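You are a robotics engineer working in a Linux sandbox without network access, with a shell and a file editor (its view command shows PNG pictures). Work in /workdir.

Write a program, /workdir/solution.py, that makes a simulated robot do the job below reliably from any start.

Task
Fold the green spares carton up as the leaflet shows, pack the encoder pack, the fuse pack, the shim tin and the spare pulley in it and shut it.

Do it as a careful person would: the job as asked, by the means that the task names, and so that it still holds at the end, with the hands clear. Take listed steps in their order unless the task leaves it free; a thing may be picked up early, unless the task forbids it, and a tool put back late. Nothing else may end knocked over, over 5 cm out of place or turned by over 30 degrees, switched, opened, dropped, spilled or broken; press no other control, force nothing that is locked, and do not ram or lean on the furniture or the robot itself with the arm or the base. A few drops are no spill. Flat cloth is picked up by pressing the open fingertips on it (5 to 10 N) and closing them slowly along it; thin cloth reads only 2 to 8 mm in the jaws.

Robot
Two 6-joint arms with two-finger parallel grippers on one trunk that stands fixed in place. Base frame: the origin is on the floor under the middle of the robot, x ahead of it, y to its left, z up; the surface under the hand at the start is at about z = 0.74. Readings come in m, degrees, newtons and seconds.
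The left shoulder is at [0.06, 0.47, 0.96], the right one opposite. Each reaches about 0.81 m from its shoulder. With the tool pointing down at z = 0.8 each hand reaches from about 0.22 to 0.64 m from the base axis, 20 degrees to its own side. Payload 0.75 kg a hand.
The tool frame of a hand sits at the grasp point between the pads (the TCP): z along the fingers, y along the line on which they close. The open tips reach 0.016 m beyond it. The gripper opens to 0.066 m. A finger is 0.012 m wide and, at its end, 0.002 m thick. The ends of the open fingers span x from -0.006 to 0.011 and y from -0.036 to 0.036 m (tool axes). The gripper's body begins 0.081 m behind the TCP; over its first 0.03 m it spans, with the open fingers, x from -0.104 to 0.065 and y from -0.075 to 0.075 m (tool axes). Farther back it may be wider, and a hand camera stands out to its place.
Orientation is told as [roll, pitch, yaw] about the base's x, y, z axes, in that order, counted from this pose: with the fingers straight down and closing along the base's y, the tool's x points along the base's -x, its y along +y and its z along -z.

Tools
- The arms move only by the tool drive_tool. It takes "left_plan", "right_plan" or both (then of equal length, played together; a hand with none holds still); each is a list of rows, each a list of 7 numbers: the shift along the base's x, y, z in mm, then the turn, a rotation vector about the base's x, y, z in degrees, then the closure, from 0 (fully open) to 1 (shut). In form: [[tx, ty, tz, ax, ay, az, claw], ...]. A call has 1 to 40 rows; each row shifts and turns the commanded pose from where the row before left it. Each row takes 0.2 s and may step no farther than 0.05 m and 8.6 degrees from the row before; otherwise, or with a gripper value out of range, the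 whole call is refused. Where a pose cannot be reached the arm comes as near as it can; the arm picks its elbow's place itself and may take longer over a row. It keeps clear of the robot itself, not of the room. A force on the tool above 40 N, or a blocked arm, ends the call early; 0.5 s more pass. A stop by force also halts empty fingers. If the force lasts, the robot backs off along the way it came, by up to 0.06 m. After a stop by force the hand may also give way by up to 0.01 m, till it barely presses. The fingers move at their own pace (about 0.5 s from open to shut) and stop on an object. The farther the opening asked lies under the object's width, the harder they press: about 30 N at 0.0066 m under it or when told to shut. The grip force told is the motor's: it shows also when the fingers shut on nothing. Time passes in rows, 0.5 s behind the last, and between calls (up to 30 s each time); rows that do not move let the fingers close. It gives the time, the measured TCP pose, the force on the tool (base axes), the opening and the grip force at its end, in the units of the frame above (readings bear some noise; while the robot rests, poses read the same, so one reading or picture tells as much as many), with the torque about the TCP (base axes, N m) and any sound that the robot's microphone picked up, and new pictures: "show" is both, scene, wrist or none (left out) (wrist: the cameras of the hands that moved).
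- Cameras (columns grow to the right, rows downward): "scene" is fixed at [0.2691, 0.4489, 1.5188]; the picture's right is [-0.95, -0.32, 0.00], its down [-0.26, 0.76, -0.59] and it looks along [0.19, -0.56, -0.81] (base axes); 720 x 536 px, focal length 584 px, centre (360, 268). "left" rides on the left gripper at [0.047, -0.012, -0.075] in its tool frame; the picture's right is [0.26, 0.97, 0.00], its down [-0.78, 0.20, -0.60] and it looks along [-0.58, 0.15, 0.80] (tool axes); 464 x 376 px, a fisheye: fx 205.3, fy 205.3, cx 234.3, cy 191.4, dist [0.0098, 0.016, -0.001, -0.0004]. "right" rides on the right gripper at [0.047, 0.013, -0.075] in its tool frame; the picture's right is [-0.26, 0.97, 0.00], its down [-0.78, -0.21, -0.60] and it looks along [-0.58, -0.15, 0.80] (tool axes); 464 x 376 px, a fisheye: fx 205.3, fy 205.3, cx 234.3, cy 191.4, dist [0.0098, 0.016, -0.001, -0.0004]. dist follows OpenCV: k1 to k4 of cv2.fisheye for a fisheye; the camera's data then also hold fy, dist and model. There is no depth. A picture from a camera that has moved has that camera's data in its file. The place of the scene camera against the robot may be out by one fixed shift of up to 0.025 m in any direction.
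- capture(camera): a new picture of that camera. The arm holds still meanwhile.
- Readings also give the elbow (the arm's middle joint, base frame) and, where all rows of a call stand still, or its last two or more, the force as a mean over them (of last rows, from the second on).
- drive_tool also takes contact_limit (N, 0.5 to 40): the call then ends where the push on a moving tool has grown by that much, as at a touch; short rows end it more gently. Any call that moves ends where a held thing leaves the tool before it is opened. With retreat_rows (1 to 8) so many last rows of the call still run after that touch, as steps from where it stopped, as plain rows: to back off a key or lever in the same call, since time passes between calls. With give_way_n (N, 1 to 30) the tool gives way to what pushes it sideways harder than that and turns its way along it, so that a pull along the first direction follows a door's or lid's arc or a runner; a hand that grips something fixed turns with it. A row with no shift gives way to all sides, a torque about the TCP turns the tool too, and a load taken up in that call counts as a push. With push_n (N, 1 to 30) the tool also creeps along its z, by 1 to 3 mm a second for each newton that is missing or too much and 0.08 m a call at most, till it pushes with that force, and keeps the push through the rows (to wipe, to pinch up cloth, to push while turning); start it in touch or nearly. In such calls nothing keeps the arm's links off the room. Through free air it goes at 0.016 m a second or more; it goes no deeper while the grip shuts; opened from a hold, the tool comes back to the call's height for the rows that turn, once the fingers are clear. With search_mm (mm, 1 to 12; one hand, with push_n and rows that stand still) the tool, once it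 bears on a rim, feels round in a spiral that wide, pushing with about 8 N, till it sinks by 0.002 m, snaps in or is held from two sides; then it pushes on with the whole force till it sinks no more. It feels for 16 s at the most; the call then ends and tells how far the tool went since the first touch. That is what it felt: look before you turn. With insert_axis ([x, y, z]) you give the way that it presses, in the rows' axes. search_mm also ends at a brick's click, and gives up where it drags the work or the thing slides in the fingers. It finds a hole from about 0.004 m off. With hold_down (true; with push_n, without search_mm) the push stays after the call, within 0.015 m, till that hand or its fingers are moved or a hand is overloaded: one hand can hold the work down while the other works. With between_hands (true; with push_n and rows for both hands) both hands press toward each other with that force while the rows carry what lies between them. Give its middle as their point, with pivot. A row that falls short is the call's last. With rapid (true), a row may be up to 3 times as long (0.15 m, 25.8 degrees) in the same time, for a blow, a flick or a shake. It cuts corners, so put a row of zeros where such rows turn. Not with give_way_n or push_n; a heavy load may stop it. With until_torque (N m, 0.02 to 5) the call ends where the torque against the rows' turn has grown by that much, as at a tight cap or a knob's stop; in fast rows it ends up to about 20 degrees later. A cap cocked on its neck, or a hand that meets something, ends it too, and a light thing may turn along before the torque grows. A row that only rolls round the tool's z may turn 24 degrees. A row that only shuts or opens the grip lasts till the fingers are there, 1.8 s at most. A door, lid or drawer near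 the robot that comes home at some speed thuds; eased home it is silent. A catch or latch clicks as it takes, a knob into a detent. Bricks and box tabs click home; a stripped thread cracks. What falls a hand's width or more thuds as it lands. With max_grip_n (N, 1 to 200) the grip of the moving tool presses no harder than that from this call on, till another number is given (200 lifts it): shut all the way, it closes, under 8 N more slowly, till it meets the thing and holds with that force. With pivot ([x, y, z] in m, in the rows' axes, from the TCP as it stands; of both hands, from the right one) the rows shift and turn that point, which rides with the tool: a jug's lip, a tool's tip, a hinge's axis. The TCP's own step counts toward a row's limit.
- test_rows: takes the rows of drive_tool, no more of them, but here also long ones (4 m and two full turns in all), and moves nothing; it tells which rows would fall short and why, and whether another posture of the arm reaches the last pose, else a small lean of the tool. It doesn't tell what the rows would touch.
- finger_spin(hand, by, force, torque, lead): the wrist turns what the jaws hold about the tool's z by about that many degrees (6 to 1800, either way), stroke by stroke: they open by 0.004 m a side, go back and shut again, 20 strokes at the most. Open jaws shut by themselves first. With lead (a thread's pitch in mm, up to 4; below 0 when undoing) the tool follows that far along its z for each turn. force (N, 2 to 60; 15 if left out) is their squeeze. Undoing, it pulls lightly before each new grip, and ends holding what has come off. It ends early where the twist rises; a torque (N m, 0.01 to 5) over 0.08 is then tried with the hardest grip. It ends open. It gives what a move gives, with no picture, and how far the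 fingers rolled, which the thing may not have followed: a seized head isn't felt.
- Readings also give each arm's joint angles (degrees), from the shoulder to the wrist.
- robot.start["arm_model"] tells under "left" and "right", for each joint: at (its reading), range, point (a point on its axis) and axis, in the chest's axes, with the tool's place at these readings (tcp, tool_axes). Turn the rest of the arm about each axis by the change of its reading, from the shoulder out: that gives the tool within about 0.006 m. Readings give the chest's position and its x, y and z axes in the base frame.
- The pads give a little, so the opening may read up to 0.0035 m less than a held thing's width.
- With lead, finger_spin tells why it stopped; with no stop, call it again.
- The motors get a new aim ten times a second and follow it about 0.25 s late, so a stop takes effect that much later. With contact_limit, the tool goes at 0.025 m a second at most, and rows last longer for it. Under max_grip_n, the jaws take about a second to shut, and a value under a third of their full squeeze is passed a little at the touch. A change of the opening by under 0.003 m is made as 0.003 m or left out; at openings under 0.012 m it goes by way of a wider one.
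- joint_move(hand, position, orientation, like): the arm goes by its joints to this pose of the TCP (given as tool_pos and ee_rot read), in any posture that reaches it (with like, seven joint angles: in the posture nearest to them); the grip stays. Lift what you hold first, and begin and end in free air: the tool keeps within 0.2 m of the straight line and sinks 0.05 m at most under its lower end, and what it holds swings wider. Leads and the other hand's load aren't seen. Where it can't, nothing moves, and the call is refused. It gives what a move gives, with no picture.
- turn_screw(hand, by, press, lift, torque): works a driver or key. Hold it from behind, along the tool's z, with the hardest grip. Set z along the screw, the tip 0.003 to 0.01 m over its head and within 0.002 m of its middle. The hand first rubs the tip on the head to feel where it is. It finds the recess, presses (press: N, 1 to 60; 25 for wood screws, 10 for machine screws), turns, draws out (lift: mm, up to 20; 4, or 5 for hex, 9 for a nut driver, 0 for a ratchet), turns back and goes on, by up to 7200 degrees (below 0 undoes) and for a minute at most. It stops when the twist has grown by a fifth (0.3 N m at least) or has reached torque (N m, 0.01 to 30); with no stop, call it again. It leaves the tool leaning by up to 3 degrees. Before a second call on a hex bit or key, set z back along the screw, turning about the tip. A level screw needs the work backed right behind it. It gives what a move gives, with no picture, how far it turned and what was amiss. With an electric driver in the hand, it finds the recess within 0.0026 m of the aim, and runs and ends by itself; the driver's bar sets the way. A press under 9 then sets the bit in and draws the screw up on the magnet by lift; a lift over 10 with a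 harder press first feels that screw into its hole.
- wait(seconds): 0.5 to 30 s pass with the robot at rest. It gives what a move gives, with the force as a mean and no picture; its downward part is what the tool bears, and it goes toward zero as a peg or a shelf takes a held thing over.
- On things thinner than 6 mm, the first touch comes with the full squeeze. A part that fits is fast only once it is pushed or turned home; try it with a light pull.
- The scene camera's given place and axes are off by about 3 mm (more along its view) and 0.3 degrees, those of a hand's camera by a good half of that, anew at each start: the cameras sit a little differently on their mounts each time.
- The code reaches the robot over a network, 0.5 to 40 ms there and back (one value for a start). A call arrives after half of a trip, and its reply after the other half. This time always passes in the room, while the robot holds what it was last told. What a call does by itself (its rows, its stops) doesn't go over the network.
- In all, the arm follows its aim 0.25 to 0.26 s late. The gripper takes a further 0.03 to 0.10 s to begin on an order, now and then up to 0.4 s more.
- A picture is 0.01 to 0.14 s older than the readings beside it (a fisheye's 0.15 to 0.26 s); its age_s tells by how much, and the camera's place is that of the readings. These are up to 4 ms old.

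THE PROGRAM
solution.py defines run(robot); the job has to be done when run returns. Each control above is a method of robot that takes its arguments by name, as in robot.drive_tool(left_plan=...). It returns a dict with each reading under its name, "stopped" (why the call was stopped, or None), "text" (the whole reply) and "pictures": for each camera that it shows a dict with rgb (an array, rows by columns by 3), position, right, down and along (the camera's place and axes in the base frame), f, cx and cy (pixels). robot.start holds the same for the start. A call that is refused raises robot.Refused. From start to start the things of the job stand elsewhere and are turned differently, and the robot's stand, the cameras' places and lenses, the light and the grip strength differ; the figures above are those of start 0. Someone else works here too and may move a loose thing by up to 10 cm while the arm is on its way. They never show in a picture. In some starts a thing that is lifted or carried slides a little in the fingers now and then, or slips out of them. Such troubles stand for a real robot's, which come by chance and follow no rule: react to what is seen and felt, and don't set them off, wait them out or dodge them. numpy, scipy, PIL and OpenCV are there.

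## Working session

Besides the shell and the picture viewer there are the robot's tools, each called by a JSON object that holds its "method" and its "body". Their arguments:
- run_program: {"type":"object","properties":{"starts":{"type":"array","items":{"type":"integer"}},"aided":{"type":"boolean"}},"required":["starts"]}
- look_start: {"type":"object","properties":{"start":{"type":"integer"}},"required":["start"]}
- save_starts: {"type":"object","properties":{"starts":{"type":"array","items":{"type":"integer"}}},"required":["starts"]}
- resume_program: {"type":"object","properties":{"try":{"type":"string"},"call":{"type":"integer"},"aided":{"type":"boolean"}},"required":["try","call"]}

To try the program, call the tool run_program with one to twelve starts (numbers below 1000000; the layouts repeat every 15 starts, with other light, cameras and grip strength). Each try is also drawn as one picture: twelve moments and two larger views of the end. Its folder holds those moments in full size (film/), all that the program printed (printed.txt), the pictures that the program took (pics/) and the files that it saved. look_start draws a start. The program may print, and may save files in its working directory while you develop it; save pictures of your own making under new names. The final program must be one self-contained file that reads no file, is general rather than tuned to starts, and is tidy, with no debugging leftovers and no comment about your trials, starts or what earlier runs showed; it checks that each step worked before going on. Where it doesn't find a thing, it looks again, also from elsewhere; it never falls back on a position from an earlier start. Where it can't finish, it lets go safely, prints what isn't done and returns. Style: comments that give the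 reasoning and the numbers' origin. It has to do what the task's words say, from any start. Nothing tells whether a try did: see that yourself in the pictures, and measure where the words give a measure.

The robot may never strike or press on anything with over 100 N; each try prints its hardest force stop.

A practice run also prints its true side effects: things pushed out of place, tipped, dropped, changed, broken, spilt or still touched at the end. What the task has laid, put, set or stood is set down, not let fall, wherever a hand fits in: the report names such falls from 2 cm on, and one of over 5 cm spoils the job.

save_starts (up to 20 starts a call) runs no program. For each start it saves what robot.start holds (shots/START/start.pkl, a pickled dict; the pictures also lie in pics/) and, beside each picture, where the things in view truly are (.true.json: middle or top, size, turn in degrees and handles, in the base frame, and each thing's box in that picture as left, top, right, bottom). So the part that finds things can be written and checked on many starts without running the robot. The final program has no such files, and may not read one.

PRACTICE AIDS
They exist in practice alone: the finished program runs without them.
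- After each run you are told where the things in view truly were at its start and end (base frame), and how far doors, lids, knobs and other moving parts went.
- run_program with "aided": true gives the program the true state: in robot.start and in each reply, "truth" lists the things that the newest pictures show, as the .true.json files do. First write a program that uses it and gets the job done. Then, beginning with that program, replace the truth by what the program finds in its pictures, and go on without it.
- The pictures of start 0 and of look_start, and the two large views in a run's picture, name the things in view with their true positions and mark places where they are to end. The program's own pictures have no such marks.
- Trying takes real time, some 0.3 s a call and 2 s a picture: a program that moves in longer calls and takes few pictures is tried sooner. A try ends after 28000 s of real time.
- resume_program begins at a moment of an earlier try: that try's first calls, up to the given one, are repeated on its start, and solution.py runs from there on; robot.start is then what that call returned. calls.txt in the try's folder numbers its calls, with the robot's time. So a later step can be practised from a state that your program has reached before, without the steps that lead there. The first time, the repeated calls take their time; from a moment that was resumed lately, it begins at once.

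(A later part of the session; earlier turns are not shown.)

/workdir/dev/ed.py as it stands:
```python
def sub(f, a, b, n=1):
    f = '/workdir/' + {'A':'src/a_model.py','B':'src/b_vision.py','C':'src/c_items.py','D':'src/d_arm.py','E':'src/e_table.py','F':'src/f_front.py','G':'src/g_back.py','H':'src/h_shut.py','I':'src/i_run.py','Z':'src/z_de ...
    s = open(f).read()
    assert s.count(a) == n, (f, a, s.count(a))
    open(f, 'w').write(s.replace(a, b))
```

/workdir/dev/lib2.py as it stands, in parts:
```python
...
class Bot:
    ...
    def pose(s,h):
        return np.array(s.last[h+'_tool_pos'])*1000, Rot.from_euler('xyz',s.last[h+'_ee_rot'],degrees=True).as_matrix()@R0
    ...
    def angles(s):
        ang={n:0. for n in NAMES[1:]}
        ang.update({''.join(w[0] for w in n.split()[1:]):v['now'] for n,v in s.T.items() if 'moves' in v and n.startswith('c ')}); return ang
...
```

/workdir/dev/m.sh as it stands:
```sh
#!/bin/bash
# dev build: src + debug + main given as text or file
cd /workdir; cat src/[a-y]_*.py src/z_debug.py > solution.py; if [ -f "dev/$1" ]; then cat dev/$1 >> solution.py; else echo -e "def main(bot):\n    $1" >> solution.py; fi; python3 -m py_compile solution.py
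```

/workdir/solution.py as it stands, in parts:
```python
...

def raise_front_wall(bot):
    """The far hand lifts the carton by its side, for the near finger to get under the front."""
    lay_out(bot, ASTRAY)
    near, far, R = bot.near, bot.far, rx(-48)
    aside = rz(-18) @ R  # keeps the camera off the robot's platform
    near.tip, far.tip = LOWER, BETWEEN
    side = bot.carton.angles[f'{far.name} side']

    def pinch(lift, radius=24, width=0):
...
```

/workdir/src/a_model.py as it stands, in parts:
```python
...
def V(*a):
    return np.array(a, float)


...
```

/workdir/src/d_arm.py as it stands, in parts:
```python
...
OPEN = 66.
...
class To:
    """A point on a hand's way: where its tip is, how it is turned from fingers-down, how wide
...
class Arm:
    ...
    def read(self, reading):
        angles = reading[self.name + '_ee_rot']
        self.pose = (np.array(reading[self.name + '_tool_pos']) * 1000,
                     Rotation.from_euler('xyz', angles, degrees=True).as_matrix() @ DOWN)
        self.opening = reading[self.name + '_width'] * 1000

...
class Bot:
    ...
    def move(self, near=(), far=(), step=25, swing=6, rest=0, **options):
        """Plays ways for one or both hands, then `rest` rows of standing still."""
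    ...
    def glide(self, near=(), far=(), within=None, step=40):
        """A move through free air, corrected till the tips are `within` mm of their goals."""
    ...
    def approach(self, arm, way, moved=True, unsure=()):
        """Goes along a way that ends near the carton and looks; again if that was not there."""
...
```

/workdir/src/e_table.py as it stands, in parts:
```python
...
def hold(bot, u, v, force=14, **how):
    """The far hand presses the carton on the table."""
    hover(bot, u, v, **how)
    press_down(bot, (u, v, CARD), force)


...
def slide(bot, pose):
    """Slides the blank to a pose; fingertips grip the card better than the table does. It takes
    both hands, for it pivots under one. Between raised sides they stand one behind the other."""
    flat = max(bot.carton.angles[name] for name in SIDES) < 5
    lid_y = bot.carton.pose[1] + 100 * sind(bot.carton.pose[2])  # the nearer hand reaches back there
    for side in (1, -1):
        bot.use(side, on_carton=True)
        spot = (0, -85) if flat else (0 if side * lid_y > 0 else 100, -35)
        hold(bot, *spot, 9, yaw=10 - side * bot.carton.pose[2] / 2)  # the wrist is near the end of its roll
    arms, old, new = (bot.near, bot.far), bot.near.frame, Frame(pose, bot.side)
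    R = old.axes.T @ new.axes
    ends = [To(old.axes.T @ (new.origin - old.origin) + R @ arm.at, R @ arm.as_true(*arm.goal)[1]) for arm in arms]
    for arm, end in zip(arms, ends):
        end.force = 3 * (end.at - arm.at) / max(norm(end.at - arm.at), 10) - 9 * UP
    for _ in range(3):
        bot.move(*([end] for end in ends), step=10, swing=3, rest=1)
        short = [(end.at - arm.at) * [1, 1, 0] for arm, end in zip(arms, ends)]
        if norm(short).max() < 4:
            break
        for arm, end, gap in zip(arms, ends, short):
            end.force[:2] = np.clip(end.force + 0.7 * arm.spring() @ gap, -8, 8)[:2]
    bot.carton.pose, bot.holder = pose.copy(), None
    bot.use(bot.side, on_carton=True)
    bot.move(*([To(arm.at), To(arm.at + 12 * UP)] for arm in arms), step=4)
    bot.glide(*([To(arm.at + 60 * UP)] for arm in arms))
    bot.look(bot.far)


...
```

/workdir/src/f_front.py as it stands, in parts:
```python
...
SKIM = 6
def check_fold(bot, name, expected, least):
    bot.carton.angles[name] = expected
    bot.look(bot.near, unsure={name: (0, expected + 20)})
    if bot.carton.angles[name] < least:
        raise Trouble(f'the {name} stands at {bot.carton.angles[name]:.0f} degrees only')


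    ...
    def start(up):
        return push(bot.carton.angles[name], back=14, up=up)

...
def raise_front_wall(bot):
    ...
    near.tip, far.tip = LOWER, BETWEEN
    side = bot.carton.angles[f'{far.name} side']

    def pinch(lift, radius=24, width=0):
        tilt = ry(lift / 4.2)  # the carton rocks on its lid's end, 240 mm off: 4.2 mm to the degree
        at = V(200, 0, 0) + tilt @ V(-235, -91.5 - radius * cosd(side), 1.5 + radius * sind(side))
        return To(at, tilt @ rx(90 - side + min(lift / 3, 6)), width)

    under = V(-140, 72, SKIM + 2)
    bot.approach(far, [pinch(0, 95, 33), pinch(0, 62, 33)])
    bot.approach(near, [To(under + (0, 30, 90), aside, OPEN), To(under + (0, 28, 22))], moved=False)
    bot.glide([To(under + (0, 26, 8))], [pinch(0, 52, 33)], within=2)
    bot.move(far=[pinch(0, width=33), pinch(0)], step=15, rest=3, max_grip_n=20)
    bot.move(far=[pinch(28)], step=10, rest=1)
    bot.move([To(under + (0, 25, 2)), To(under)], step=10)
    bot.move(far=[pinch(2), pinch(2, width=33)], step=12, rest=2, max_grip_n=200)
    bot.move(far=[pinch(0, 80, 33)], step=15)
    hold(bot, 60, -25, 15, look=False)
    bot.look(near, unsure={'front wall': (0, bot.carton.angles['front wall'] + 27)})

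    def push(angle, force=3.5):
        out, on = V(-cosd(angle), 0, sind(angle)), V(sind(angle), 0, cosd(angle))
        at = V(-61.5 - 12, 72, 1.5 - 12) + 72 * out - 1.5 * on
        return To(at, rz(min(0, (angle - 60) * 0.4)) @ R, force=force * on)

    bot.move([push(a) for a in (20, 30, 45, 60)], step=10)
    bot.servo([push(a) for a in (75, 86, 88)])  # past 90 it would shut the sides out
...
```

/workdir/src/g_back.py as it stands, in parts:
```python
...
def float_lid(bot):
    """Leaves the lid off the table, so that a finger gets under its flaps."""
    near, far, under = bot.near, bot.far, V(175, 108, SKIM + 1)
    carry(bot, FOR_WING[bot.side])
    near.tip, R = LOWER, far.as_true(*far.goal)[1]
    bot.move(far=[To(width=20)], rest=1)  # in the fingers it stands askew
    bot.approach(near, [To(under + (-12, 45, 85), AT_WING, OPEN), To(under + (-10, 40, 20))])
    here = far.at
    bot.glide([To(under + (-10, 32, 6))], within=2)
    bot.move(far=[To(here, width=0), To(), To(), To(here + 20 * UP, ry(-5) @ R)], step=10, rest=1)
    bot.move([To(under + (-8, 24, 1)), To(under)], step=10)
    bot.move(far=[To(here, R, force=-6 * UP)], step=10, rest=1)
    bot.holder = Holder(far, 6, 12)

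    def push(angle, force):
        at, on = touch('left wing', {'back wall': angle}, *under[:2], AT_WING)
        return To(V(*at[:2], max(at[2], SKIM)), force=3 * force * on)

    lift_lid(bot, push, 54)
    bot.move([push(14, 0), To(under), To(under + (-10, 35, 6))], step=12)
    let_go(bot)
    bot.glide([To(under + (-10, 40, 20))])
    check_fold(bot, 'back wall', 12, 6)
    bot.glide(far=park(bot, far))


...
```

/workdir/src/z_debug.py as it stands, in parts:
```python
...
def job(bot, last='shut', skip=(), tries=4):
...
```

{"method": "run_program", "body": {"starts": [46,34,32,58], "aided": true}}

```text
start 46: the program ran to its end; ended at 629 s after 365 calls; force stops 0; side effects: none; picture: runs/090_start46/film.png
truly, at the start (base frame, m): green spares carton middle [0.362, 0.058, 0.741], turned -95.0 degrees; encoder pack middle [0.614, 0.195, 0.749], turned 67.0 degrees; green spares carton inside top [0.363, 0.058, 0.743], turned -95.0 degrees; fuse pack middle [0.483, -0.163, 0.749], turned -27.0 degrees; shim tin middle [0.281, -0.13, 0.749], turned 125.0 degrees; spare pulley middle [0.265, 0.32, 0.748], turned 142.0 degrees; green spares carton right side middle [0.352, -0.055, 0.741], turned to 0.0 degrees (shut 90.0, open 0.0); green spares carton right front ear middle [0.267, -0.048, 0.741], turned to -0.0 degrees (shut 90.0, open 0.0); green spares carton right back ear middle [0.435, -0.062, 0.741], turned to 0.0 degrees (shut 90.0, open 0.0); green spares carton front wall middle [0.279, 0.064, 0.741], turned to -0.0 degrees (shut 90.0, open 0.0); green spares carton back wall middle [0.445, 0.051, 0.741], turned to -0.0 degrees (shut 90.0, open 0.0); green spares carton right lid wing middle [0.517, -0.058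, 0.741], turned to 0.0 degrees (shut 90.0, open 0.0); green spares carton wall top middle [0.254, 0.066, 0.741], turned to -0.0 degrees (shut 90.0, open 0.0); yellow tray middle [0.405, 0.37, 0.752], turned -180.0 degrees; green spares carton inner wall middle [0.23, 0.068, 0.741], turned to -0.0 degrees (shut 90.0, open 0.0); green spares carton left side middle [0.371, 0.17, 0.741], turned to 0.0 degrees (shut 90.0, open 0.0)
truly, at the end (base frame, m): green spares carton middle [0.349, -0.004, 0.741], turned -92.0 degrees; encoder pack middle [0.605, 0.249, 0.749], turned 0.0 degrees; green spares carton inside top [0.351, -0.004, 0.743], turned -92.0 degrees; fuse pack middle [0.383, -0.252, 0.749], turned -1.0 degrees; shim tin middle [0.28, -0.253, 0.749], turned 122.0 degrees; spare pulley middle [0.265, 0.32, 0.748], turned 142.0 degrees; green spares carton left lid wing middle [0.508, 0.076, 0.784], turned to 96.4 degrees (shut 90.0, open 0.0); green spares carton lid middle [0.507, -0.009, 0.768], turned to -0.0 degrees (shut 90.0, open 0.0); green spares carton lid flap middle [0.577, -0.012, 0.788], turned to 0.0 degrees (shut 90.0, open 0.0); green spares carton left back ear middle [0.41, 0.061, 0.762], turned to 89.2 degrees (shut 90.0, open 0.0); green spares carton back wall middle [0.431, -0.007, 0.747], turned to 15.6 degrees (shut 90.0, open 0.0); green spares carton right back ear middle [0.405, -0.072, 0.762], turned to 90.3 degrees (shut 90.0, open 0.0); green spares carton right lid wing middle [0.505, -0.112, 0.769], turned to 1.4 degrees (shut 90.0, open 0.0); green spares carton left side middle [0.352, 0.087, 0.763], turned to 91.7 degrees (shut 90.0, open 0.0); green spares carton right side middle [0.346, -0.094, 0.763], turned to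 91.8 degrees (shut 90.0, open 0.0); scrap tray middle [0.505, -0.27, 0.754], turned -90.0 degrees
truly, parts that move: green spares carton right side turns from 90 (shut) to 0 (open) degrees: 0 at the start, 0 to 159.8 on the way, 91.8 at the end; green spares carton right front ear turns from 90 (shut) to 0 (open) degrees: -0 at the start, -76.1 to 142.7 on the way, 89.6 at the end; green spares carton right back ear turns from 90 (shut) to 0 (open) degrees: 0 at the start, -76 to 160.2 on the way, 90.3 at the end; green spares carton front wall turns from 90 (shut) to 0 (open) degrees: -0 at the start, -0 to 90.7 on the way, 89.3 at the end; green spares carton back wall turns from 90 (shut) to 0 (open) degrees: -0 at the start, -0.2 to 16.7 on the way, 15.6 at the end; green spares carton right lid wing turns from 90 (shut) to 0 (open) degrees: 0 at the start, 0 to 1.5 on the way, 1.4 at the end; green spares carton wall top turns from 90 (shut) to 0 (open) degrees: -0 at the start, -0 to 98 on the way, 88.5 at the end; green spares carton inner wall turns from 90 (shut) to 0 (open) degrees: -0 at the start, -0 to 109.2 on the way, 90.5 at the end

start 34: the program ran to its end; ended at 674 s after 391 calls; force stops 0; side effects: none; picture: runs/090_start34/film.png
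truly, at the start (base frame, m): green spares carton middle [0.369, 0.091, 0.741], turned -120.0 degrees; encoder pack middle [0.635, 0.189, 0.749], turned -83.0 degrees; green spares carton inside top [0.37, 0.09, 0.743], turned -120.0 degrees; fuse pack middle [0.323, -0.188, 0.749], turned 45.0 degrees; shim tin middle [0.294, -0.06, 0.749], turned 4.0 degrees; spare pulley middle [0.293, 0.294, 0.748], turned -43.0 degrees; green spares carton right back ear middle [0.383, -0.048, 0.741], turned to 0.0 degrees (shut 90.0, open 0.0); green spares carton right side middle [0.312, -0.006, 0.741], turned to 0.0 degrees (shut 90.0, open 0.0); green spares carton right lid wing middle [0.459, -0.08, 0.741], turned to 0.0 degrees (shut 90.0, open 0.0); green spares carton right front ear middle [0.238, 0.037, 0.741], turned to -0.0 degrees (shut 90.0, open 0.0); green spares carton back wall middle [0.441, 0.049, 0.741], turned to -0.0 degrees (shut 90.0, open 0.0); green spares carton lid middle [0.508, 0.01, 0.741], turned to -0.0 degrees (shut 90.0, open 0.0); scrap tray middle [0.505, -0.22, 0.754], turned -90.0 degrees; green spares carton front wall middle [0.297, 0.133, 0.741], turned to -0.0 degrees (shut 90.0, open 0.0); green spares carton left front ear middle [0.352, 0.232, 0.741], turned to -0.0 degrees (shut 90.0, open 0.0); green spares carton lid flap middle [0.572, -0.027, 0.741], turned to 0.0 degrees (shut 90.0, open 0.0)
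truly, at the end (base frame, m): green spares carton middle [0.352, -0.004, 0.741], turned -92.0 degrees; encoder pack middle [0.61, 0.265, 0.749], turned -83.0 degrees; green spares carton inside top [0.353, -0.004, 0.743], turned -92.0 degrees; fuse pack middle [0.323, -0.234, 0.749], turned 0.0 degrees; shim tin middle [0.295, -0.306, 0.749], turned 4.0 degrees; spare pulley middle [0.293, 0.294, 0.748], turned -43.0 degrees; green spares carton left lid wing middle [0.511, 0.077, 0.783], turned to 95.4 degrees (shut 90.0, open 0.0); green spares carton lid middle [0.51, -0.009, 0.767], turned to -0.0 degrees (shut 90.0, open 0.0); green spares carton lid flap middle [0.581, -0.011, 0.786], turned to 0.0 degrees (shut 90.0, open 0.0); green spares carton left back ear middle [0.411, 0.061, 0.762], turned to 90.7 degrees (shut 90.0, open 0.0); green spares carton back wall middle [0.434, -0.007, 0.747], turned to 14.8 degrees (shut 90.0, open 0.0); green spares carton right back ear middle [0.41, -0.073, 0.763], turned to 85.4 degrees (shut 90.0, open 0.0); green spares carton left side middle [0.354, 0.086, 0.763], turned to 91.5 degrees (shut 90.0, open 0.0); green spares carton right lid wing middle [0.509, -0.112, 0.768], turned to 1.4 degrees (shut 90.0, open 0.0); green spares carton right side middle [0.349, -0.096, 0.763], turned to 90.1 degrees (shut 90.0, open 0.0); scrap tray middle [0.505, -0.22, 0.754], turned -90.0 degrees
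truly, parts that move: green spares carton right back ear turns from 90 (shut) to 0 (open) degrees: 0 at the start, -77.2 to 160.7 on the way, 85.4 at the end; green spares carton right side turns from 90 (shut) to 0 (open) degrees: 0 at the start, 0 to 160.2 on the way, 90.1 at the end; green spares carton right lid wing turns from 90 (shut) to 0 (open) degrees: 0 at the start, 0 to 1.4 on the way, 1.4 at the end; green spares carton right front ear turns from 90 (shut) to 0 (open) degrees: -0 at the start, -77.2 to 142.5 on the way, 89.5 at the end; green spares carton back wall turns from 90 (shut) to 0 (open) degrees: -0 at the start, -0.3 to 15.8 on the way, 14.8 at the end; green spares carton lid turns from 90 (shut) to 0 (open) degrees: -0 at the start, -0.3 to 10.7 on the way, -0 at the end; green spares carton front wall turns from 90 (shut) to 0 (open) degrees: -0 at the start, -0 to 90.7 on the way, 89.3 at the end; green spares carton left front ear turns from 90 (shut) to 0 (open) degrees: -0 at the start, -78.5 to 139.4 on the way, 89.6 at the end

start 32: the program ran to its end; ended at 584 s after 333 calls; force stops 0; side effects: none; picture: runs/090_start32/film.png
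truly, at the start (base frame, m): green spares carton middle [0.37, -0.052, 0.741], turned -86.0 degrees; encoder pack middle [0.397, 0.135, 0.749], turned 176.0 degrees; green spares carton inside top [0.372, -0.052, 0.743], turned -86.0 degrees; fuse pack middle [0.46, -0.243, 0.749], turned -32.0 degrees; shim tin middle [0.376, -0.342, 0.749], turned 111.0 degrees; spare pulley middle [0.28, 0.263, 0.748], turned -37.0 degrees; green spares carton left side middle [0.362, 0.061, 0.741], turned to 0.0 degrees (shut 90.0, open 0.0); green spares carton left back ear middle [0.445, 0.066, 0.741], turned to 0.0 degrees (shut 90.0, open 0.0); yellow tray middle [0.405, 0.27, 0.752], turned -180.0 degrees; green spares carton left front ear middle [0.277, 0.056, 0.741], turned to -0.0 degrees (shut 90.0, open 0.0); green spares carton left lid wing middle [0.527, 0.062, 0.741], turned to 0.0 degrees (shut 90.0, open 0.0); green spares carton back wall middle [0.453, -0.046, 0.741], turned to -0.0 degrees (shut 90.0, open 0.0); roller bearing middle [0.455, -0.53, 0.937], turned -90.0 degrees; green spares carton front wall middle [0.287, -0.057, 0.741], turned to -0.0 degrees (shut 90.0, open 0.0); green spares carton lid middle [0.531, -0.041, 0.741], turned to -0.0 degrees (shut 90.0, open 0.0); roller spacer middle [0.455, -0.53, 0.92], turned -90.0 degrees
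truly, at the end (base frame, m): green spares carton middle [0.346, -0.002, 0.741], turned -92.0 degrees; encoder pack middle [0.568, 0.249, 0.749], turned 178.0 degrees; green spares carton inside top [0.347, -0.002, 0.743], turned -92.0 degrees; fuse pack middle [0.46, -0.243, 0.749], turned -32.0 degrees; shim tin middle [0.376, -0.342, 0.749], turned 111.0 degrees; spare pulley middle [0.28, 0.263, 0.748], turned -37.0 degrees; green spares carton left lid wing middle [0.505, 0.077, 0.784], turned to 101.1 degrees (shut 90.0, open 0.0); green spares carton lid middle [0.503, -0.007, 0.768], turned to -0.0 degrees (shut 90.0, open 0.0); green spares carton lid flap middle [0.574, -0.01, 0.787], turned to 0.0 degrees (shut 90.0, open 0.0); green spares carton left back ear middle [0.408, 0.062, 0.762], turned to 86.3 degrees (shut 90.0, open 0.0); green spares carton back wall middle [0.428, -0.005, 0.747], turned to 15.4 degrees (shut 90.0, open 0.0); green spares carton right back ear middle [0.401, -0.07, 0.762], turned to 91.9 degrees (shut 90.0, open 0.0); green spares carton right lid wing middle [0.502, -0.11, 0.769], turned to 1.4 degrees (shut 90.0, open 0.0); green spares carton left side middle [0.349, 0.089, 0.763], turned to 91.7 degrees (shut 90.0, open 0.0); green spares carton right side middle [0.343, -0.093, 0.763], turned to 91.8 degrees (shut 90.0, open 0.0); green spares carton wall top middle [0.287, 0.0, 0.785], turned to 87.1 degrees (shut 90.0, open 0.0)
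truly, parts that move: green spares carton left side turns from 90 (shut) to 0 (open) degrees: 0 at the start, 0 to 160.5 on the way, 91.7 at the end; green spares carton left back ear turns from 90 (shut) to 0 (open) degrees: 0 at the start, -77.3 to 158.8 on the way, 86.3 at the end; green spares carton left front ear turns from 90 (shut) to 0 (open) degrees: -0 at the start, -77.3 to 141.2 on the way, 89.6 at the end; green spares carton left lid wing turns from 90 (shut) to 0 (open) degrees: 0 at the start, 0 to 172 on the way, 101.1 at the end; green spares carton back wall turns from 90 (shut) to 0 (open) degrees: -0 at the start, -0.2 to 16.4 on the way, 15.4 at the end; green spares carton front wall turns from 90 (shut) to 0 (open) degrees: -0 at the start, -0 to 90.7 on the way, 89.3 at the end; green spares carton lid turns from 90 (shut) to 0 (open) degrees: -0 at the start, -0.4 to 9.4 on the way, -0 at the end; green spares carton right side turns from 90 (shut) to 0 (open) degrees: 0 at the start, 0 to 160.3 on the way, 91.8 at the end

start 58: the program ran to its end; ended at 673 s after 383 calls; force stops 0; side effects: none; picture: runs/090_start58/film.png
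truly, at the start (base frame, m): green spares carton middle [0.401, -0.005, 0.741], turned -90.0 degrees; encoder pack middle [0.282, 0.165, 0.749], turned -58.0 degrees; green spares carton inside top [0.403, -0.005, 0.743], turned -90.0 degrees; fuse pack middle [0.343, -0.231, 0.749], turned -85.0 degrees; shim tin middle [0.512, -0.162, 0.749], turned 178.0 degrees; spare pulley middle [0.508, 0.212, 0.748], turned -80.0 degrees; green spares carton left side middle [0.401, 0.109, 0.741], turned to 0.0 degrees (shut 90.0, open 0.0); green spares carton right side middle [0.402, -0.118, 0.741], turned to 0.0 degrees (shut 90.0, open 0.0); green spares carton left front ear middle [0.315, 0.108, 0.741], turned to -0.0 degrees (shut 90.0, open 0.0); green spares carton left back ear middle [0.483, 0.109, 0.741], turned to 0.0 degrees (shut 90.0, open 0.0); green spares carton right front ear middle [0.316, -0.118, 0.741], turned to -0.0 degrees (shut 90.0, open 0.0); green spares carton right back ear middle [0.484, -0.117, 0.741], turned to 0.0 degrees (shut 90.0, open 0.0); green spares carton front wall middle [0.318, -0.005, 0.741], turned to -0.0 degrees (shut 90.0, open 0.0); green spares carton back wall middle [0.484, -0.004, 0.741], turned to -0.0 degrees (shut 90.0, open 0.0); green spares carton wall top middle [0.293, -0.005, 0.741], turned to -0.0 degrees (shut 90.0, open 0.0); green spares carton left lid wing middle [0.565, 0.099, 0.741], turned to 0.0 degrees (shut 90.0, open 0.0)
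truly, at the end (base frame, m): green spares carton middle [0.352, -0.008, 0.741], turned -94.0 degrees; encoder pack middle [0.562, 0.282, 0.749], turned -1.0 degrees; green spares carton inside top [0.354, -0.008, 0.743], turned -94.0 degrees; fuse pack middle [0.344, -0.254, 0.749], turned 0.0 degrees; shim tin middle [0.385, -0.324, 0.749], turned 178.0 degrees; spare pulley middle [0.616, 0.353, 0.748], turned -79.0 degrees; green spares carton left lid wing middle [0.515, 0.065, 0.782], turned to 101.3 degrees (shut 90.0, open 0.0); green spares carton lid middle [0.51, -0.019, 0.767], turned to -0.0 degrees (shut 90.0, open 0.0); green spares carton lid flap middle [0.581, -0.024, 0.785], turned to 0.0 degrees (shut 90.0, open 0.0); green spares carton left back ear middle [0.416, 0.054, 0.762], turned to 86.5 degrees (shut 90.0, open 0.0); green spares carton back wall middle [0.435, -0.014, 0.747], turned to 14.5 degrees (shut 90.0, open 0.0); green spares carton right back ear middle [0.403, -0.078, 0.762], turned to 98.0 degrees (shut 90.0, open 0.0); green spares carton left side middle [0.359, 0.083, 0.763], turned to 91.3 degrees (shut 90.0, open 0.0); green spares carton right lid wing middle [0.506, -0.122, 0.768], turned to 1.4 degrees (shut 90.0, open 0.0); green spares carton right side middle [0.346, -0.099, 0.763], turned to 91.7 degrees (shut 90.0, open 0.0); scrap tray middle [0.505, -0.32, 0.754], turned -90.0 degrees
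truly, parts that move: green spares carton left side turns from 90 (shut) to 0 (open) degrees: 0 at the start, 0 to 160.6 on the way, 91.3 at the end; green spares carton right side turns from 90 (shut) to 0 (open) degrees: 0 at the start, 0 to 159.3 on the way, 91.7 at the end; green spares carton left front ear turns from 90 (shut) to 0 (open) degrees: -0 at the start, -78.6 to 139.6 on the way, 89.6 at the end; green spares carton left back ear turns from 90 (shut) to 0 (open) degrees: 0 at the start, -78.5 to 154.8 on the way, 86.5 at the end; green spares carton right front ear turns from 90 (shut) to 0 (open) degrees: -0 at the start, -74.3 to 138.2 on the way, 89.6 at the end; green spares carton right back ear turns from 90 (shut) to 0 (open) degrees: 0 at the start, -74.3 to 166.6 on the way, 98 at the end; green spares carton front wall turns from 90 (shut) to 0 (open) degrees: -0 at the start, -0 to 90.7 on the way, 89.3 at the end; green spares carton back wall turns from 90 (shut) to 0 (open) degrees: -0 at the start, -0.2 to 16.1 on the way, 14.5 at the end
```

```bash
cd /workdir; cp dev/final_v1.py solution.py; for s in 46 34 32 58; do echo == $s; grep -E "^  H|Again|MARK (ear2|bear2)|_mv3.*w[0-9]/(19|2[0-9]) *$" runs/090_start$s/out.txt | cut -c1-220 | sed "s/'//g; s/raise_front_wall/rfw/"; done
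```

```text
== 46
Again Trying to clear a place: stopped in row 8 (right hand): the held thing left the tool; the commanded pose is now the measured one make_room:1287 lay_aside:1266 glide:952
MARK ear2 call 189 t 335.2
[351] _mv3:2353 L(-34,-91,24) e(0.7,1.8,-1.2) f(0,0,0) F(1,2,4) w2/19 
  H rfw 6 {rs: (384,-94,44), fw: (299,-1,33), bw: (465,-1,16), iw: (250,0,38), ls: (385,94,47), llw: (546,101,11)}
  H rfw 6 {rs: (384,-95,44), fw: (299,-1,33), bw: (465,-1,16), iw: (250,-1,38), ls: (385,94,47), llw: (546,101,12)}
[432] _mv3:2353 R(-55,56,5) e(1.3,-0.1,0.3) f(0,0,-2) F(6,-12,-3) w8/20 
[440] _mv3:2353 L(-58,-62,54) e(-1.9,-1.7,-1.3) f(0,0,0) F(-2,-2,2) w0/22 
[441] _mv3:2353 L(-56,-60,55) e(-0.2,-0.2,0.0) f(0,0,0) F(-5,-4,2) w0/23 
[448] _mv3:2353 L(-54,-59,57) e(0.7,1.4,0.7) f(0,0,0) F(-1,-1,-5) w0/23 
[466] _mv3:2353 R(72,132,67) e(1.1,-0.7,0.8) f(0,0,0) F(0,-1,2) w0/23 
[468] _mv3:2353 R(72,133,27) e(1.1,0.4,1.3) f(0,0,0) F(0,-1,3) w0/24 
[472] _mv3:2353 R(49,59,28) e(6.9,5.2,1.7) f(-1,1,-0) F(9,-9,-2) w0/24 
[485] _mv3:2353 R(84,61,27) e(0.7,0.2,1.5) f(0,0,0) F(-7,7,2) w0/23 
[486] _mv3:2353 R(83,63,82) e(-0.6,1.4,-2.0) f(0,0,0) F(2,-3,-6) w0/24 
[507] _mv3:2353 L(69,133,67) e(1.9,-1.3,1.5) f(0,0,0) F(-10,5,0) w0/24 
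[508] _mv3:2353 L(69,133,67) e(1.9,-0.8,1.1) f(0,0,0) F(10,-5,-3) w0/24 
[509] _mv3:2353 L(67,134,26) e(-0.1,0.2,-0.3) f(0,0,0) F(1,0,3) w0/24 
[513] _mv3:2353 L(49,58,25) e(3.3,5.3,-0.7) f(-1,1,-0) F(13,-7,-3) w0/23 
[526] _mv3:2353 L(84,62,26) e(0.1,1.2,0.1) f(0,0,0) F(-12,7,2) w0/23 
[528] _mv3:2353 L(84,63,80) e(0.0,1.9,-3.5) f(0,0,0) F(0,-0,-6) w0/23 
MARK bear2 call 308 t 529.5
  H float_lid 5 {rs: (345,-90,46), fw: (284,2,41), iw: (291,2,42), ls: (347,92,46), llw: (513,101,38)}
  H float_lid 5 {rs: (345,-90,47), fw: (284,2,41), iw: (291,2,42), ls: (347,92,46), llw: (513,101,38), lf: (582,-3,44), l: (508,-2,38)}
[559] _mv3:2353 L(148,108,75) e(-0.7,0.1,-4.0) f(-2,0,2) F(11,-3,-7) w66/0 R(-60,1,17) e(1.4,0.1,-0.4) f(1,0,-6) F(-6,-7,9) w9/29 
== 34
MARK ear2 call 198 t 347.4
[364] _mv3:2353 L(-35,-92,25) e(-0.1,1.0,-0.0) f(0,0,0) F(1,1,6) w2/21 
[365] _mv3:2353 L(-30,-93,52) e(0.4,-0.1,-0.6) f(0,0,0) F(-0,1,-6) w2/20 
  H rfw 6 {rs: (383,-70,46), bw: (467,19,16), fw: (302,26,34), ls: (391,117,46), iw: (253,28,40), llw: (552,119,9)}
  H rfw 6 {rs: (383,-71,46), bw: (467,19,16), fw: (302,26,34), ls: (391,117,47), iw: (253,28,40), llw: (552,118,10)}
[449] _mv3:2353 R(-57,55,4) e(1.6,-1.0,-0.6) f(0,0,1) F(3,-8,-7) w8/24 
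[457] _mv3:2353 L(-57,-60,55) e(-1.2,0.4,0.4) f(0,0,0) F(1,-0,3) w0/25 
[464] _mv3:2353 L(-57,-59,56) e(0.6,0.2,-0.2) f(0,0,0) F(1,1,-6) w0/26 
[482] _mv3:2353 R(70,132,67) e(0.4,-0.9,1.4) f(0,0,0) F(-3,4,3) w0/25 
[484] _mv3:2353 R(71,132,29) e(1.6,-0.8,3.0) f(0,0,0) F(1,-2,3) w0/26 
[488] _mv3:2353 R(50,56,27) e(6.8,2.4,0.6) f(-1,1,-0) F(10,-11,-3) w0/26 
[501] _mv3:2353 R(85,61,27) e(1.2,-0.5,1.0) f(0,0,0) F(-8,11,2) w0/26 
[503] _mv3:2353 R(84,62,82) e(0.7,0.9,-2.3) f(0,0,0) F(1,-0,-6) w0/26 
Again Trying to fold the left back ear in: the holding fingers do not rest on the card fold_back_ear:1704 lay_out:1394 slide:1367
[552] _mv3:2353 L(68,134,66) e(0.6,0.6,-0.5) f(0,0,0) F(11,-5,-4) w0/25 
[554] _mv3:2353 L(67,133,27) e(0.4,-1.1,0.9) f(0,0,0) F(-0,0,2) w0/26 
[558] _mv3:2353 L(51,59,27) e(5.9,5.5,0.9) f(-1,1,-0) F(12,-6,-3) w0/26 
[571] _mv3:2353 L(84,62,27) e(0.4,0.5,1.1) f(0,0,0) F(-11,6,2) w0/26 
[573] _mv3:2353 L(84,62,83) e(0.1,0.8,-1.5) f(0,0,0) F(1,-1,-5) w0/25 
MARK bear2 call 336 t 574.3
  H float_lid 5 {rs: (349,-91,46), l: (511,0,37), fw: (287,0,41), ls: (349,91,46), iw: (294,0,42), llw: (514,103,38)}
  H float_lid 5 {rs: (349,-91,46), l: (511,0,37), fw: (287,0,41), lf: (585,0,43), ls: (349,91,46), iw: (294,0,42), llw: (514,103,38)}
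== 32
MARK ear2 call 151 t 277.1
[295] _mv3:2353 L(-30,-94,51) e(0.6,-0.4,-1.0) f(0,0,0) F(0,0,-6) w2/19 
  H rfw 6 {ls: (387,94,46), bw: (468,-1,16), fw: (303,-3,33), rs: (389,-96,46), iw: (254,-3,39)}
  H rfw 6 {ls: (387,94,46), bw: (468,-1,16), fw: (303,-3,34), rs: (389,-96,46), iw: (254,-4,39)}
[377] _mv3:2353 R(-56,56,2) e(0.9,-0.2,-2.9) f(0,0,2) F(6,-8,-8) w8/19 
[385] _mv3:2353 L(-57,-61,57) e(-1.0,-0.9,1.6) f(0,0,0) F(1,-0,3) w0/25 
[386] _mv3:2353 L(-56,-60,54) e(-0.4,0.3,-0.5) f(0,0,0) F(-6,-6,2) w0/25 
[389] _mv3:2353 L(-56,-60,47) e(-0.4,-0.5,0.8) f(0,0,-26) F(2,2,31) w0/25 
[393] _mv3:2353 L(-58,-61,54) e(-1.2,0.2,-1.6) f(0,0,0) F(0,0,-6) w0/25 
[412] _mv3:2353 R(73,132,67) e(2.8,-1.0,0.9) f(0,0,0) F(-8,5,1) w0/25 
[413] _mv3:2353 R(70,134,66) e(0.4,0.8,0.1) f(0,0,0) F(-1,2,1) w0/25 
[414] _mv3:2353 R(71,132,28) e(1.8,-0.5,1.7) f(0,0,0) F(3,-2,3) w0/25 
[418] _mv3:2353 R(46,57,23) e(2.5,3.0,-2.8) f(-1,1,-0) F(9,-10,-2) w0/25 
[431] _mv3:2353 R(83,62,26) e(-0.9,0.4,-0.4) f(0,0,0) F(-10,9,2) w0/25 
[433] _mv3:2353 R(83,63,81) e(-0.6,1.6,-3.2) f(0,0,0) F(0,-1,-6) w0/25 
[453] _mv3:2353 L(69,134,68) e(1.4,0.0,1.8) f(0,0,0) F(-9,6,3) w0/25 
[454] _mv3:2353 L(68,132,27) e(1.0,-1.4,0.9) f(0,0,0) F(1,-1,4) w0/24 
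[459] _mv3:2353 L(51,57,25) e(5.5,3.9,-0.7) f(-1,1,-0) F(12,-9,-3) w0/25 
[472] _mv3:2353 L(84,61,26) e(0.9,-0.5,-0.3) f(0,0,0) F(-11,8,1) w0/25 
[474] _mv3:2353 L(83,62,81) e(-0.9,0.5,-2.6) f(0,0,0) F(1,-1,-6) w0/25 
MARK bear2 call 272 t 475.0
  H float_lid 4 {ls: (342,92,46), llw: (508,101,35), fw: (279,2,42), l: (503,-2,35), rs: (339,-90,46), iw: (286,2,42)}
  H float_lid 4 {ls: (342,92,46), llw: (508,101,36), fw: (279,2,42), l: (503,-2,36), rs: (339,-90,47), iw: (286,2,43), lf: (577,-3,41)}
Again Trying to fold the left wing: the carton does not look as expected fold_wing:1851 float_lid:1786 check_fold:1410
== 58
MARK ear2 call 167 t 310.9
[328] _mv3:2353 L(-34,-92,27) e(0.8,1.6,2.0) f(0,0,0) F(-0,0,5) w2/20 
[329] _mv3:2353 L(-30,-94,51) e(0.4,-0.4,-1.2) f(0,0,0) F(-1,0,-6) w2/20 
  H rfw 6 {ls: (387,89,43), rs: (393,-101,43), fw: (305,-9,31), bw: (471,-4,13), llw: (548,102,7), l: (548,-1,7), iw: (256,-11,37)}
  H rfw 6 {ls: (387,89,43), rs: (394,-101,43), fw: (305,-10,31), bw: (471,-4,13), llw: (548,101,8), l: (549,-2,8), iw: (256,-11,37)}
[412] _mv3:2353 R(-58,56,6) e(0.9,-0.5,0.7) f(0,0,-1) F(5,-8,-4) w8/20 
[420] _mv3:2353 L(-57,-61,54) e(-1.3,-1.3,-0.9) f(0,0,0) F(-6,-5,3) w0/23 
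[421] _mv3:2353 L(-55,-59,55) e(0.6,0.7,-0.1) f(0,0,0) F(-7,-7,2) w0/23 
[428] _mv3:2353 L(-58,-61,56) e(-1.6,-0.4,-0.8) f(0,0,0) F(0,-0,-5) w0/23 
[446] _mv3:2353 R(74,132,65) e(1.4,0.2,-0.5) f(0,0,0) F(9,-6,-4) w0/26 
[448] _mv3:2353 R(74,130,27) e(1.0,-1.7,1.1) f(0,0,0) F(1,-1,2) w0/26 
[452] _mv3:2353 R(44,57,25) e(3.1,2.4,-1.0) f(-1,1,-0) F(9,-8,-3) w0/26 
[465] _mv3:2353 R(84,59,26) e(0.2,-2.0,0.1) f(0,0,0) F(-9,8,1) w0/26 
[466] _mv3:2353 R(83,61,82) e(-0.3,0.0,-2.1) f(0,0,0) F(-0,-0,-4) w0/26 
[486] _mv3:2353 L(67,133,68) e(0.9,-0.6,1.6) f(0,0,0) F(-9,5,1) w0/26 
[487] _mv3:2353 L(68,133,28) e(1.5,-1.0,2.4) f(0,0,0) F(1,-2,4) w0/26 
[491] _mv3:2353 L(52,58,27) e(5.9,5.1,1.2) f(-1,1,-0) F(12,-8,-3) w0/25 
[504] _mv3:2353 L(84,61,28) e(0.3,-0.4,2.4) f(0,0,0) F(-11,8,2) w0/26 
[506] _mv3:2353 L(85,61,83) e(1.9,-0.4,-1.0) f(0,0,0) F(0,1,-4) w0/26 
MARK bear2 call 289 t 507.4
  H float_lid 5 {ls: (354,86,47), rs: (346,-95,46), fw: (289,-2,41), llw: (520,90,40), iw: (295,-2,42)}
  H float_lid 5 {ls: (354,86,47), rs: (346,-95,46), fw: (289,-2,41), llw: (520,91,41), l: (513,-12,39), iw: (295,-2,42), lf: (586,-15,46)}
Again Trying to fold the left wing: the carton does not look as expected fold_wing:1851 float_lid:1786 check_fold:1410
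Again Trying to fold the left wing: the left wing stands at 74 degrees only fold_wing:1855 check_fold:1412
```

```bash
cd /workdir; for s in 32 58 46; do echo == $s; awk '/MARK bear2/{f=1} f' runs/090_start$s/out.txt | grep -vE "^  H" | sed -n '6,21p' | sed -E 's/_mv3:2353 //; s/ F\([^)]*\)//g; s/ w[0-9]+\/[0-9]+//g' | cut -c1-150; done
```

```text
== 32
   >> #41 grip_front:1722 r m0.84 fix(0.9,-1.1,-0.5,0.9,-1.0,0.3) true (391,4,-1) est (1.3,-2.1,0.4)  lbe=87 rbe=92
[487] R(-58,-8,54) e(-0.5,-0.2,-0.5) f(0,0,0) 
[489] R(-57,0,20) e(0.9,0.0,2.0) f(0,0,0) 
[492] R(-101,-3,20) e(3.7,-0.1,-0.0) f(0,0,-4) 
[492] R(-61,-2,15) e(-0.5,-2.5,-5.3) f(0,0,0) 
[495] L(165,150,27) e(0.4,1.7,-0.4) f(0,0,0) 
   >> #42 float_lid:1770 l m0.90 fix(-2.7,0.0,0.3,1.5,-1.5,-1.8) true (348,3,-1) est (3.2,-1.4,0.6)  lbe=86 rbe=92
[496] L(165,142,13) e(-0.3,1.7,-0.5) f(0,0,0) 
[498] R(-66,-6,33) e(-1.7,-1.8,-2.1) f(0,0,0) 
   >> #43 float_lid true (342,1,-1) est None tilt 4 lbe=86 rbe=92
[499] L(174,107,8) e(-0.6,-1.0,1.1) f(0,0,0) 
   >> #44 float_lid true (342,1,-1) est None tilt 4 lbe=86 rbe=92
[500] R(-65,-8,14) e(-1.4,-3.0,-0.8) f(0,0,-6) 
[503] L(157,108,61) e(-2.9,-0.3,-2.8) f(-2,0,2) 
[504] L(146,109,75) e(-2.8,0.1,-3.7) f(-2,0,2) R(-64,-7,14) e(-0.5,-2.0,-0.9) f(1,0,-6) 
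[505] L(147,108,76) e(-2.7,-0.6,-2.7) f(-2,-0,3) R(-64,-7,14) e(-0.3,-1.9,-0.9) f(1,-1,-6) 
== 58
   >> #43 grip_front:1722 r m0.86 fix(0.3,-2.4,-1.0,-2.0,1.5,-0.7) true (389,4,-2) est (-0.6,5.5,1.0)  lbe=87 rbe=98
[519] R(-59,-7,54) e(-0.8,0.7,0.4) f(0,0,0) 
[522] R(-56,2,21) e(1.9,2.2,3.3) f(0,0,0) 
[524] R(-96,-8,21) e(3.0,1.1,-0.1) f(0,0,-4) 
[525] R(-59,-0,16) e(-0.1,-1.4,-5.5) f(0,0,0) 
[527] L(164,147,28) e(-0.7,-0.5,1.4) f(0,0,0) 
   >> #44 float_lid:1770 l m0.90 fix(-4.5,1.0,-1.1,1.4,0.1,-1.2) true (353,-2,-1) est (1.1,3.2,-0.5)  lbe=87 rbe=98
[528] L(164,141,13) e(-0.7,0.9,-0.0) f(0,0,0) 
[530] R(-65,-3,34) e(0.4,-0.5,-1.7) f(0,0,0) 
   >> #45 float_lid true (352,-4,-3) est None tilt 5 lbe=86 rbe=98
[531] L(173,108,7) e(-1.9,0.2,-0.4) f(0,0,0) 
   >> #46 float_lid true (352,-4,-3) est None tilt 5 lbe=86 rbe=98
[532] R(-66,-5,15) e(-0.6,-3.1,-0.2) f(0,0,-6) 
[535] L(159,108,61) e(-0.9,-0.5,-3.4) f(-2,0,2) 
[536] L(148,109,74) e(-0.9,0.1,-4.4) f(-2,0,2) R(-65,-4,15) e(0.9,-1.8,-0.4) f(1,0,-6) 
[536] L(147,109,76) e(-2.8,-0.7,-2.9) f(-4,2,4) R(-65,-4,15) e(1.0,-1.8,-0.4) f(1,-2,-6) 
== 46
   >> #48 grip_front:1722 r m0.78 fix(1.3,-1.8,1.3,-0.5,0.5,1.3) true (383,18,-7) est (0.9,2.1,-0.4)  lbe=89 rbe=90
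[542] R(-59,-7,54) e(-0.7,0.4,-0.0) f(0,0,0) 
[544] R(-57,3,21) e(1.4,2.9,3.5) f(0,0,0) 
[547] R(-91,-28,21) e(1.6,0.9,-0.1) f(0,0,-4) 
[548] R(-59,2,18) e(-0.6,-0.5,-3.3) f(0,0,0) 
[550] L(163,149,26) e(-1.9,0.9,-0.9) f(0,0,0) 
   >> #49 float_lid:1770 l m0.90 fix(0.1,-0.6,1.1,0.9,-0.9,-0.2) true (348,2,0) est (0.6,-1.4,-0.9)  lbe=89 rbe=90
[551] L(165,141,12) e(-0.4,1.4,-1.1) f(0,0,0) 
[553] R(-62,1,36) e(-0.4,0.5,-2.0) f(0,0,0) 
   >> #50 float_lid true (348,1,-1) est None tilt 5 lbe=89 rbe=90
[554] L(174,107,7) e(-0.7,-0.8,-0.3) f(0,0,0) 
   >> #51 float_lid true (348,1,-1) est None tilt 5 lbe=89 rbe=90
[555] R(-60,0,17) e(0.7,-0.3,-0.4) f(0,0,-6) 
[558] L(158,109,60) e(-1.8,0.7,-3.9) f(-2,0,2) 
[559] L(148,108,75) e(-0.7,0.1,-4.0) f(-2,0,2) R(-60,1,17) e(1.4,0.1,-0.4) f(1,0,-6) 
[560] L(147,108,76) e(-2.3,-0.1,-2.8) f(-4,2,4) R(-59,1,17) e(1.6,0.1,-0.4) f(2,-1,-6) 
```

```bash
cd /workdir; grep -B13 -A9 "Again Trying to fold the left back ear" runs/090_start34/out.txt | sed -E 's/_mv3:2353 //; s/ w[0-9]+\/[0-9]+//g' | cut -c1-150
```

```text
MARK bear1 call 296 t 504.3
[506] L(-4,-35,14) e(-1.8,-0.9,-2.1) f(0,0,0) F(5,2,-6) 
[507] L(-1,-43,92) e(0.9,1.2,1.7) f(0,0,0) F(6,4,-4) 
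[511] L(-25,170,150) e(0.2,-0.8,0.4) f(0,0,0) F(7,-3,-3) R(40,-224,151) e(0.8,0.6,1.4) f(0,0,0) F(7,5,-2) 
[512] L(-25,171,150) e(-0.3,-0.1,0.4) f(0,0,0) F(5,-2,-4) R(39,-224,148) e(-0.4,-0.2,-1.5) f(0,0,0) F(-1,-1,2) 
[516] R(1,-35,35) e(0.7,-0.1,0.3) f(0,0,0) F(-4,-8,3) 
   >> #47 hover:1322 r m0.86 fix(1.2,-4.3,0.6,-0.4,0.7,0.1) true (391,43,-9) est (0.4,-0.3,-0.4)  lbe=-44 rbe=89
[517] R(2,-35,35) e(0.8,0.2,0.4) f(0,0,0) F(-4,-6,4) 
[518] R(0,-32,16) e(0.3,2.5,3.8) f(0,0,0) F(-1,-3,4) 
[519] R(1,-32,16) e(0.5,2.7,3.6) f(0,0,0) F(3,5,6) 
[520] R(1,-32,15) e(0.6,2.7,3.5) f(0,0,0) F(1,2,8) 
[522] R(1,-29,13) e(1.1,5.9,10.2) f(0,0,-6) F(-2,-1,18) 
[523] R(1,-30,13) e(-0.1,-0.5,-0.4) f(0,0,-9) F(-2,-0,10) 
Again Trying to fold the left back ear in: the holding fingers do not rest on the card fold_back_ear:1704 lay_out:1394 slide:1367
[524] L(-25,171,151) e(-0.1,0.1,-0.0) f(0,0,0) F(-2,-0,-2) R(1,-30,13) e(0.0,-0.2,0.2) f(0,0,0) F(-2,-1,0) 
[526] L(-32,205,212) e(-0.7,-0.1,0.3) f(0,0,0) F(1,0,-6) 
[529] R(10,-66,69) e(0.1,-1.1,-4.3) f(0,0,0) F(5,8,-5) 
[533] L(350,190,239) e(-0.1,0.2,-0.6) f(0,0,0) F(-4,4,-1) R(350,-189,241) e(-0.3,0.7,1.0) f(0,0,0) F(4,4,-2) 
[537] L(470,110,241) e(0.1,0.3,1.4) f(0,0,0) F(-9,10,-4) R(470,-110,240) e(0.1,-0.4,-0.3) f(0,0,0) F(-9,-9,-4) 
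[540] L(-22,175,150) e(1.6,0.9,-0.1) f(0,0,0) F(7,-3,-2) R(36,-221,151) e(0.4,0.1,0.7) f(0,0,0) F(7,6,-2) 
[544] R(-3,-34,55) e(-0.9,0.7,-0.5) f(0,0,0) F(-3,-4,2) 
   >> #52 hover:1322 r m0.87 fix(1.5,-4.6,-0.1,-0.7,0.9,0.1) true (389,40,-8) est (2.1,0.9,-0.8)  lbe=-44~-25 rbe=82~89
[545] R(1,-35,53) e(0.2,0.6,-0.2) f(0,0,0) F(3,6,-2) 
```

```bash
cd /workdir; grep -h -B1 "Again Trying to fold the left wing: the carton" runs/090_start32/out.txt runs/090_start58/out.txt | cut -c1-170; cat dev/rl.py | head -30
```

```text
   >> #45 float_lid:1786 l m0.22*** fix(-2.0,-0.3,-2.1,2.4,-1.8,-2.4) true (346,0,-2) est (5.2,1.6,1.6)  lbe=87 rbe=92 bw=-0~12
Again Trying to fold the left wing: the carton does not look as expected fold_wing:1851 float_lid:1786 check_fold:1410
--
   >> #47 float_lid:1786 l m0.23*** fix(-2.9,1.3,-3.2,2.9,-0.7,-1.1) true (353,-7,-3) est (1.1,8.2,1.5)  lbe=87 rbe=98 bw=-0~12
Again Trying to fold the left wing: the carton does not look as expected fold_wing:1851 float_lid:1786 check_fold:1410
# re-run a logged look: rl.py RUN idx [unsure expr] [angles expr]  -> /tmp/m.png with the model drawn
import sys,pickle,glob,time
src=''.join(open(f).read() for f in sorted(glob.glob('/workdir/src/[a-c]_*.py'))); exec(src)
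np.set_printoptions(precision=1,suppress=True,linewidth=200)
def relook(run,i,unsure=None,angles={}):
    p=pickle.load(open(glob.glob(f'/workdir/runs/{run}*')[0]+'/log.pkl','rb'))[i]
    v=View(p['pic'],p['tcp'],p['mount'],p['guess'],(4,4,3,2,2,1.5)); c=Carton(*p['carton']); c.angles.update(angles)
    moved,un=p.get('args',(True,())); un=un if unsure is None else unsure; t=time.time()
    f=locate(c,v,(6,6,3) if moved else (1,1,.5),un); tr=p.get('true')
    if f is None: sh=c.copy(); search(sh,[v],(108,108,30)); f=locate(sh,v,(20,20,6),un); print('searched')
    print(run,i,f'{time.time()-t:.1f}s',v.fix,f and f.pose-(tr[0] if tr else 0),f and {n:(round(f.angles[n]),tr and round(tr[1][n])) for n in un})
    im=p['pic']['rgb'].copy(); im=cv2.resize((255*(im/255)**.75).astype('u1'),None,fx=1.5,fy=1.5); d=cv2.resize(draw(f or c,v)*255,None,fx=1.5,fy=1.5)>127
    for q in visible_edges(f or c,v).pixel: cv2.circle(im,(int(q[0]*1.5+.75),int(q[1]*1.5+.75)),2,(255,255,0),-1)
    im[cv2.morphologyEx(d.astype('u1'),cv2.MORPH_GRADIENT,np.ones((2,2),'u1'))>0]=(255,0,255); return im
def show(ims,cols=2):
    ims=ims+[0*ims[0]]*(-len(ims)%cols); cv2.imwrite('/tmp/m.png',np.vstack([np.hstack(ims[i:i+cols]) for i in range(0,len(ims),cols)])[...,::-1])
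if __name__=='__main__':
    show([eval('relook('+a+')') for a in sys.argv[1:]])
```

```bash
cd /workdir; python3 dev/rl.py "'090_start32',45" "'090_start46',52"; python3 -c "
import cv2; im=cv2.imread('/tmp/m.png'); cv2.imwrite('/tmp/m.png',cv2.resize(im,None,fx=.75,fy=.75,interpolation=cv2.INTER_AREA))"
```

```text
searched
090_start32 45 1.3s [-2.  -0.3 -2.1  2.4 -1.8 -2.4] None None
090_start46 52 0.6s [ 0.3 -0.4 -0.7  0.8 -2.4  0.1] [-0.5  1.  -0.2] {'back wall': (18, 0)}
```

View /tmp/m.png

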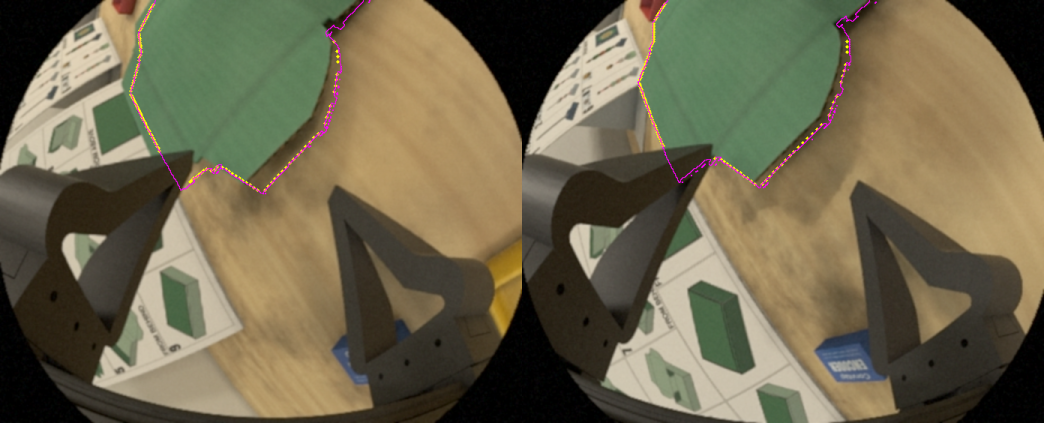

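```bash
cd /workdir; python3 - <<'E'
exec(open('/workdir/dev/ed.py').read())
sub('G', """    bot.glide([To(under + (-10, 40, 20))])
    check_fold(bot, 'back wall', 12, 6)
""", """    bot.glide([To(under + (-10, 40, 20)), To(under + (-60, 40, 60))])  # the base has to be in view, too
    check_fold(bot, 'back wall', 14, 6)
""")
sub('F', """    under = V(-140, 72, SKIM + 2)
    bot.approach(far, [pinch(0, 95, 33), pinch(0, 62, 33)])
    bot.approach(near, [To(under + (0, 30, 90), aside, OPEN), To(under + (0, 28, 22))], moved=False)
    bot.glide([To(under + (0, 26, 8))], [pinch(0, 52, 33)], within=2)
""", """    under = V(-140, 65, SKIM + 2)  # 23 mm in: in the air the carton turns with the far hand's error
    bot.approach(far, [pinch(0, 95, 33), pinch(0, 62, 33)])
    bot.approach(near, [To(under + (0, 37, 90), aside, OPEN), To(under + (0, 35, 22))], moved=False)
    bot.glide([To(under + (0, 33, 8))], [pinch(0, 52, 33)], within=2)
""")
sub('F', """    bot.move([To(under + (0, 25, 2)), To(under)], step=10)
""", """    bot.move([To(under + (0, 32, 2)), To(under)], step=10)
""")
sub('F', """bot.carton.angles['front wall'] + 27)})""", """bot.carton.angles['front wall'] + 32)})""")
sub('E', """        spot = (0, -85) if flat else (0 if side * lid_y > 0 else 100, -35)
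        hold(bot, *spot, 9, yaw=10 - side * bot.carton.pose[2] / 2)  # the wrist is near the end of its roll
""", """        spot = (0, -85) if flat else (0 if side * lid_y > 0 else 100, -35)
        yaw = 10 - side * bot.carton.pose[2] / 2  # the wrist is near the end of its roll
        hold(bot, *spot, 9, yaw=yaw, width=OPEN if flat else 30)  # open fingers would land on the ears
""")
E
cat > dev/x1.py <<'E'
def main(bot):
    if bot.robot.start['t'] > 1: return job(bot, 'wing1')
    job(bot)
E
dev/m.sh x1.py
```

```text
(no output)
```

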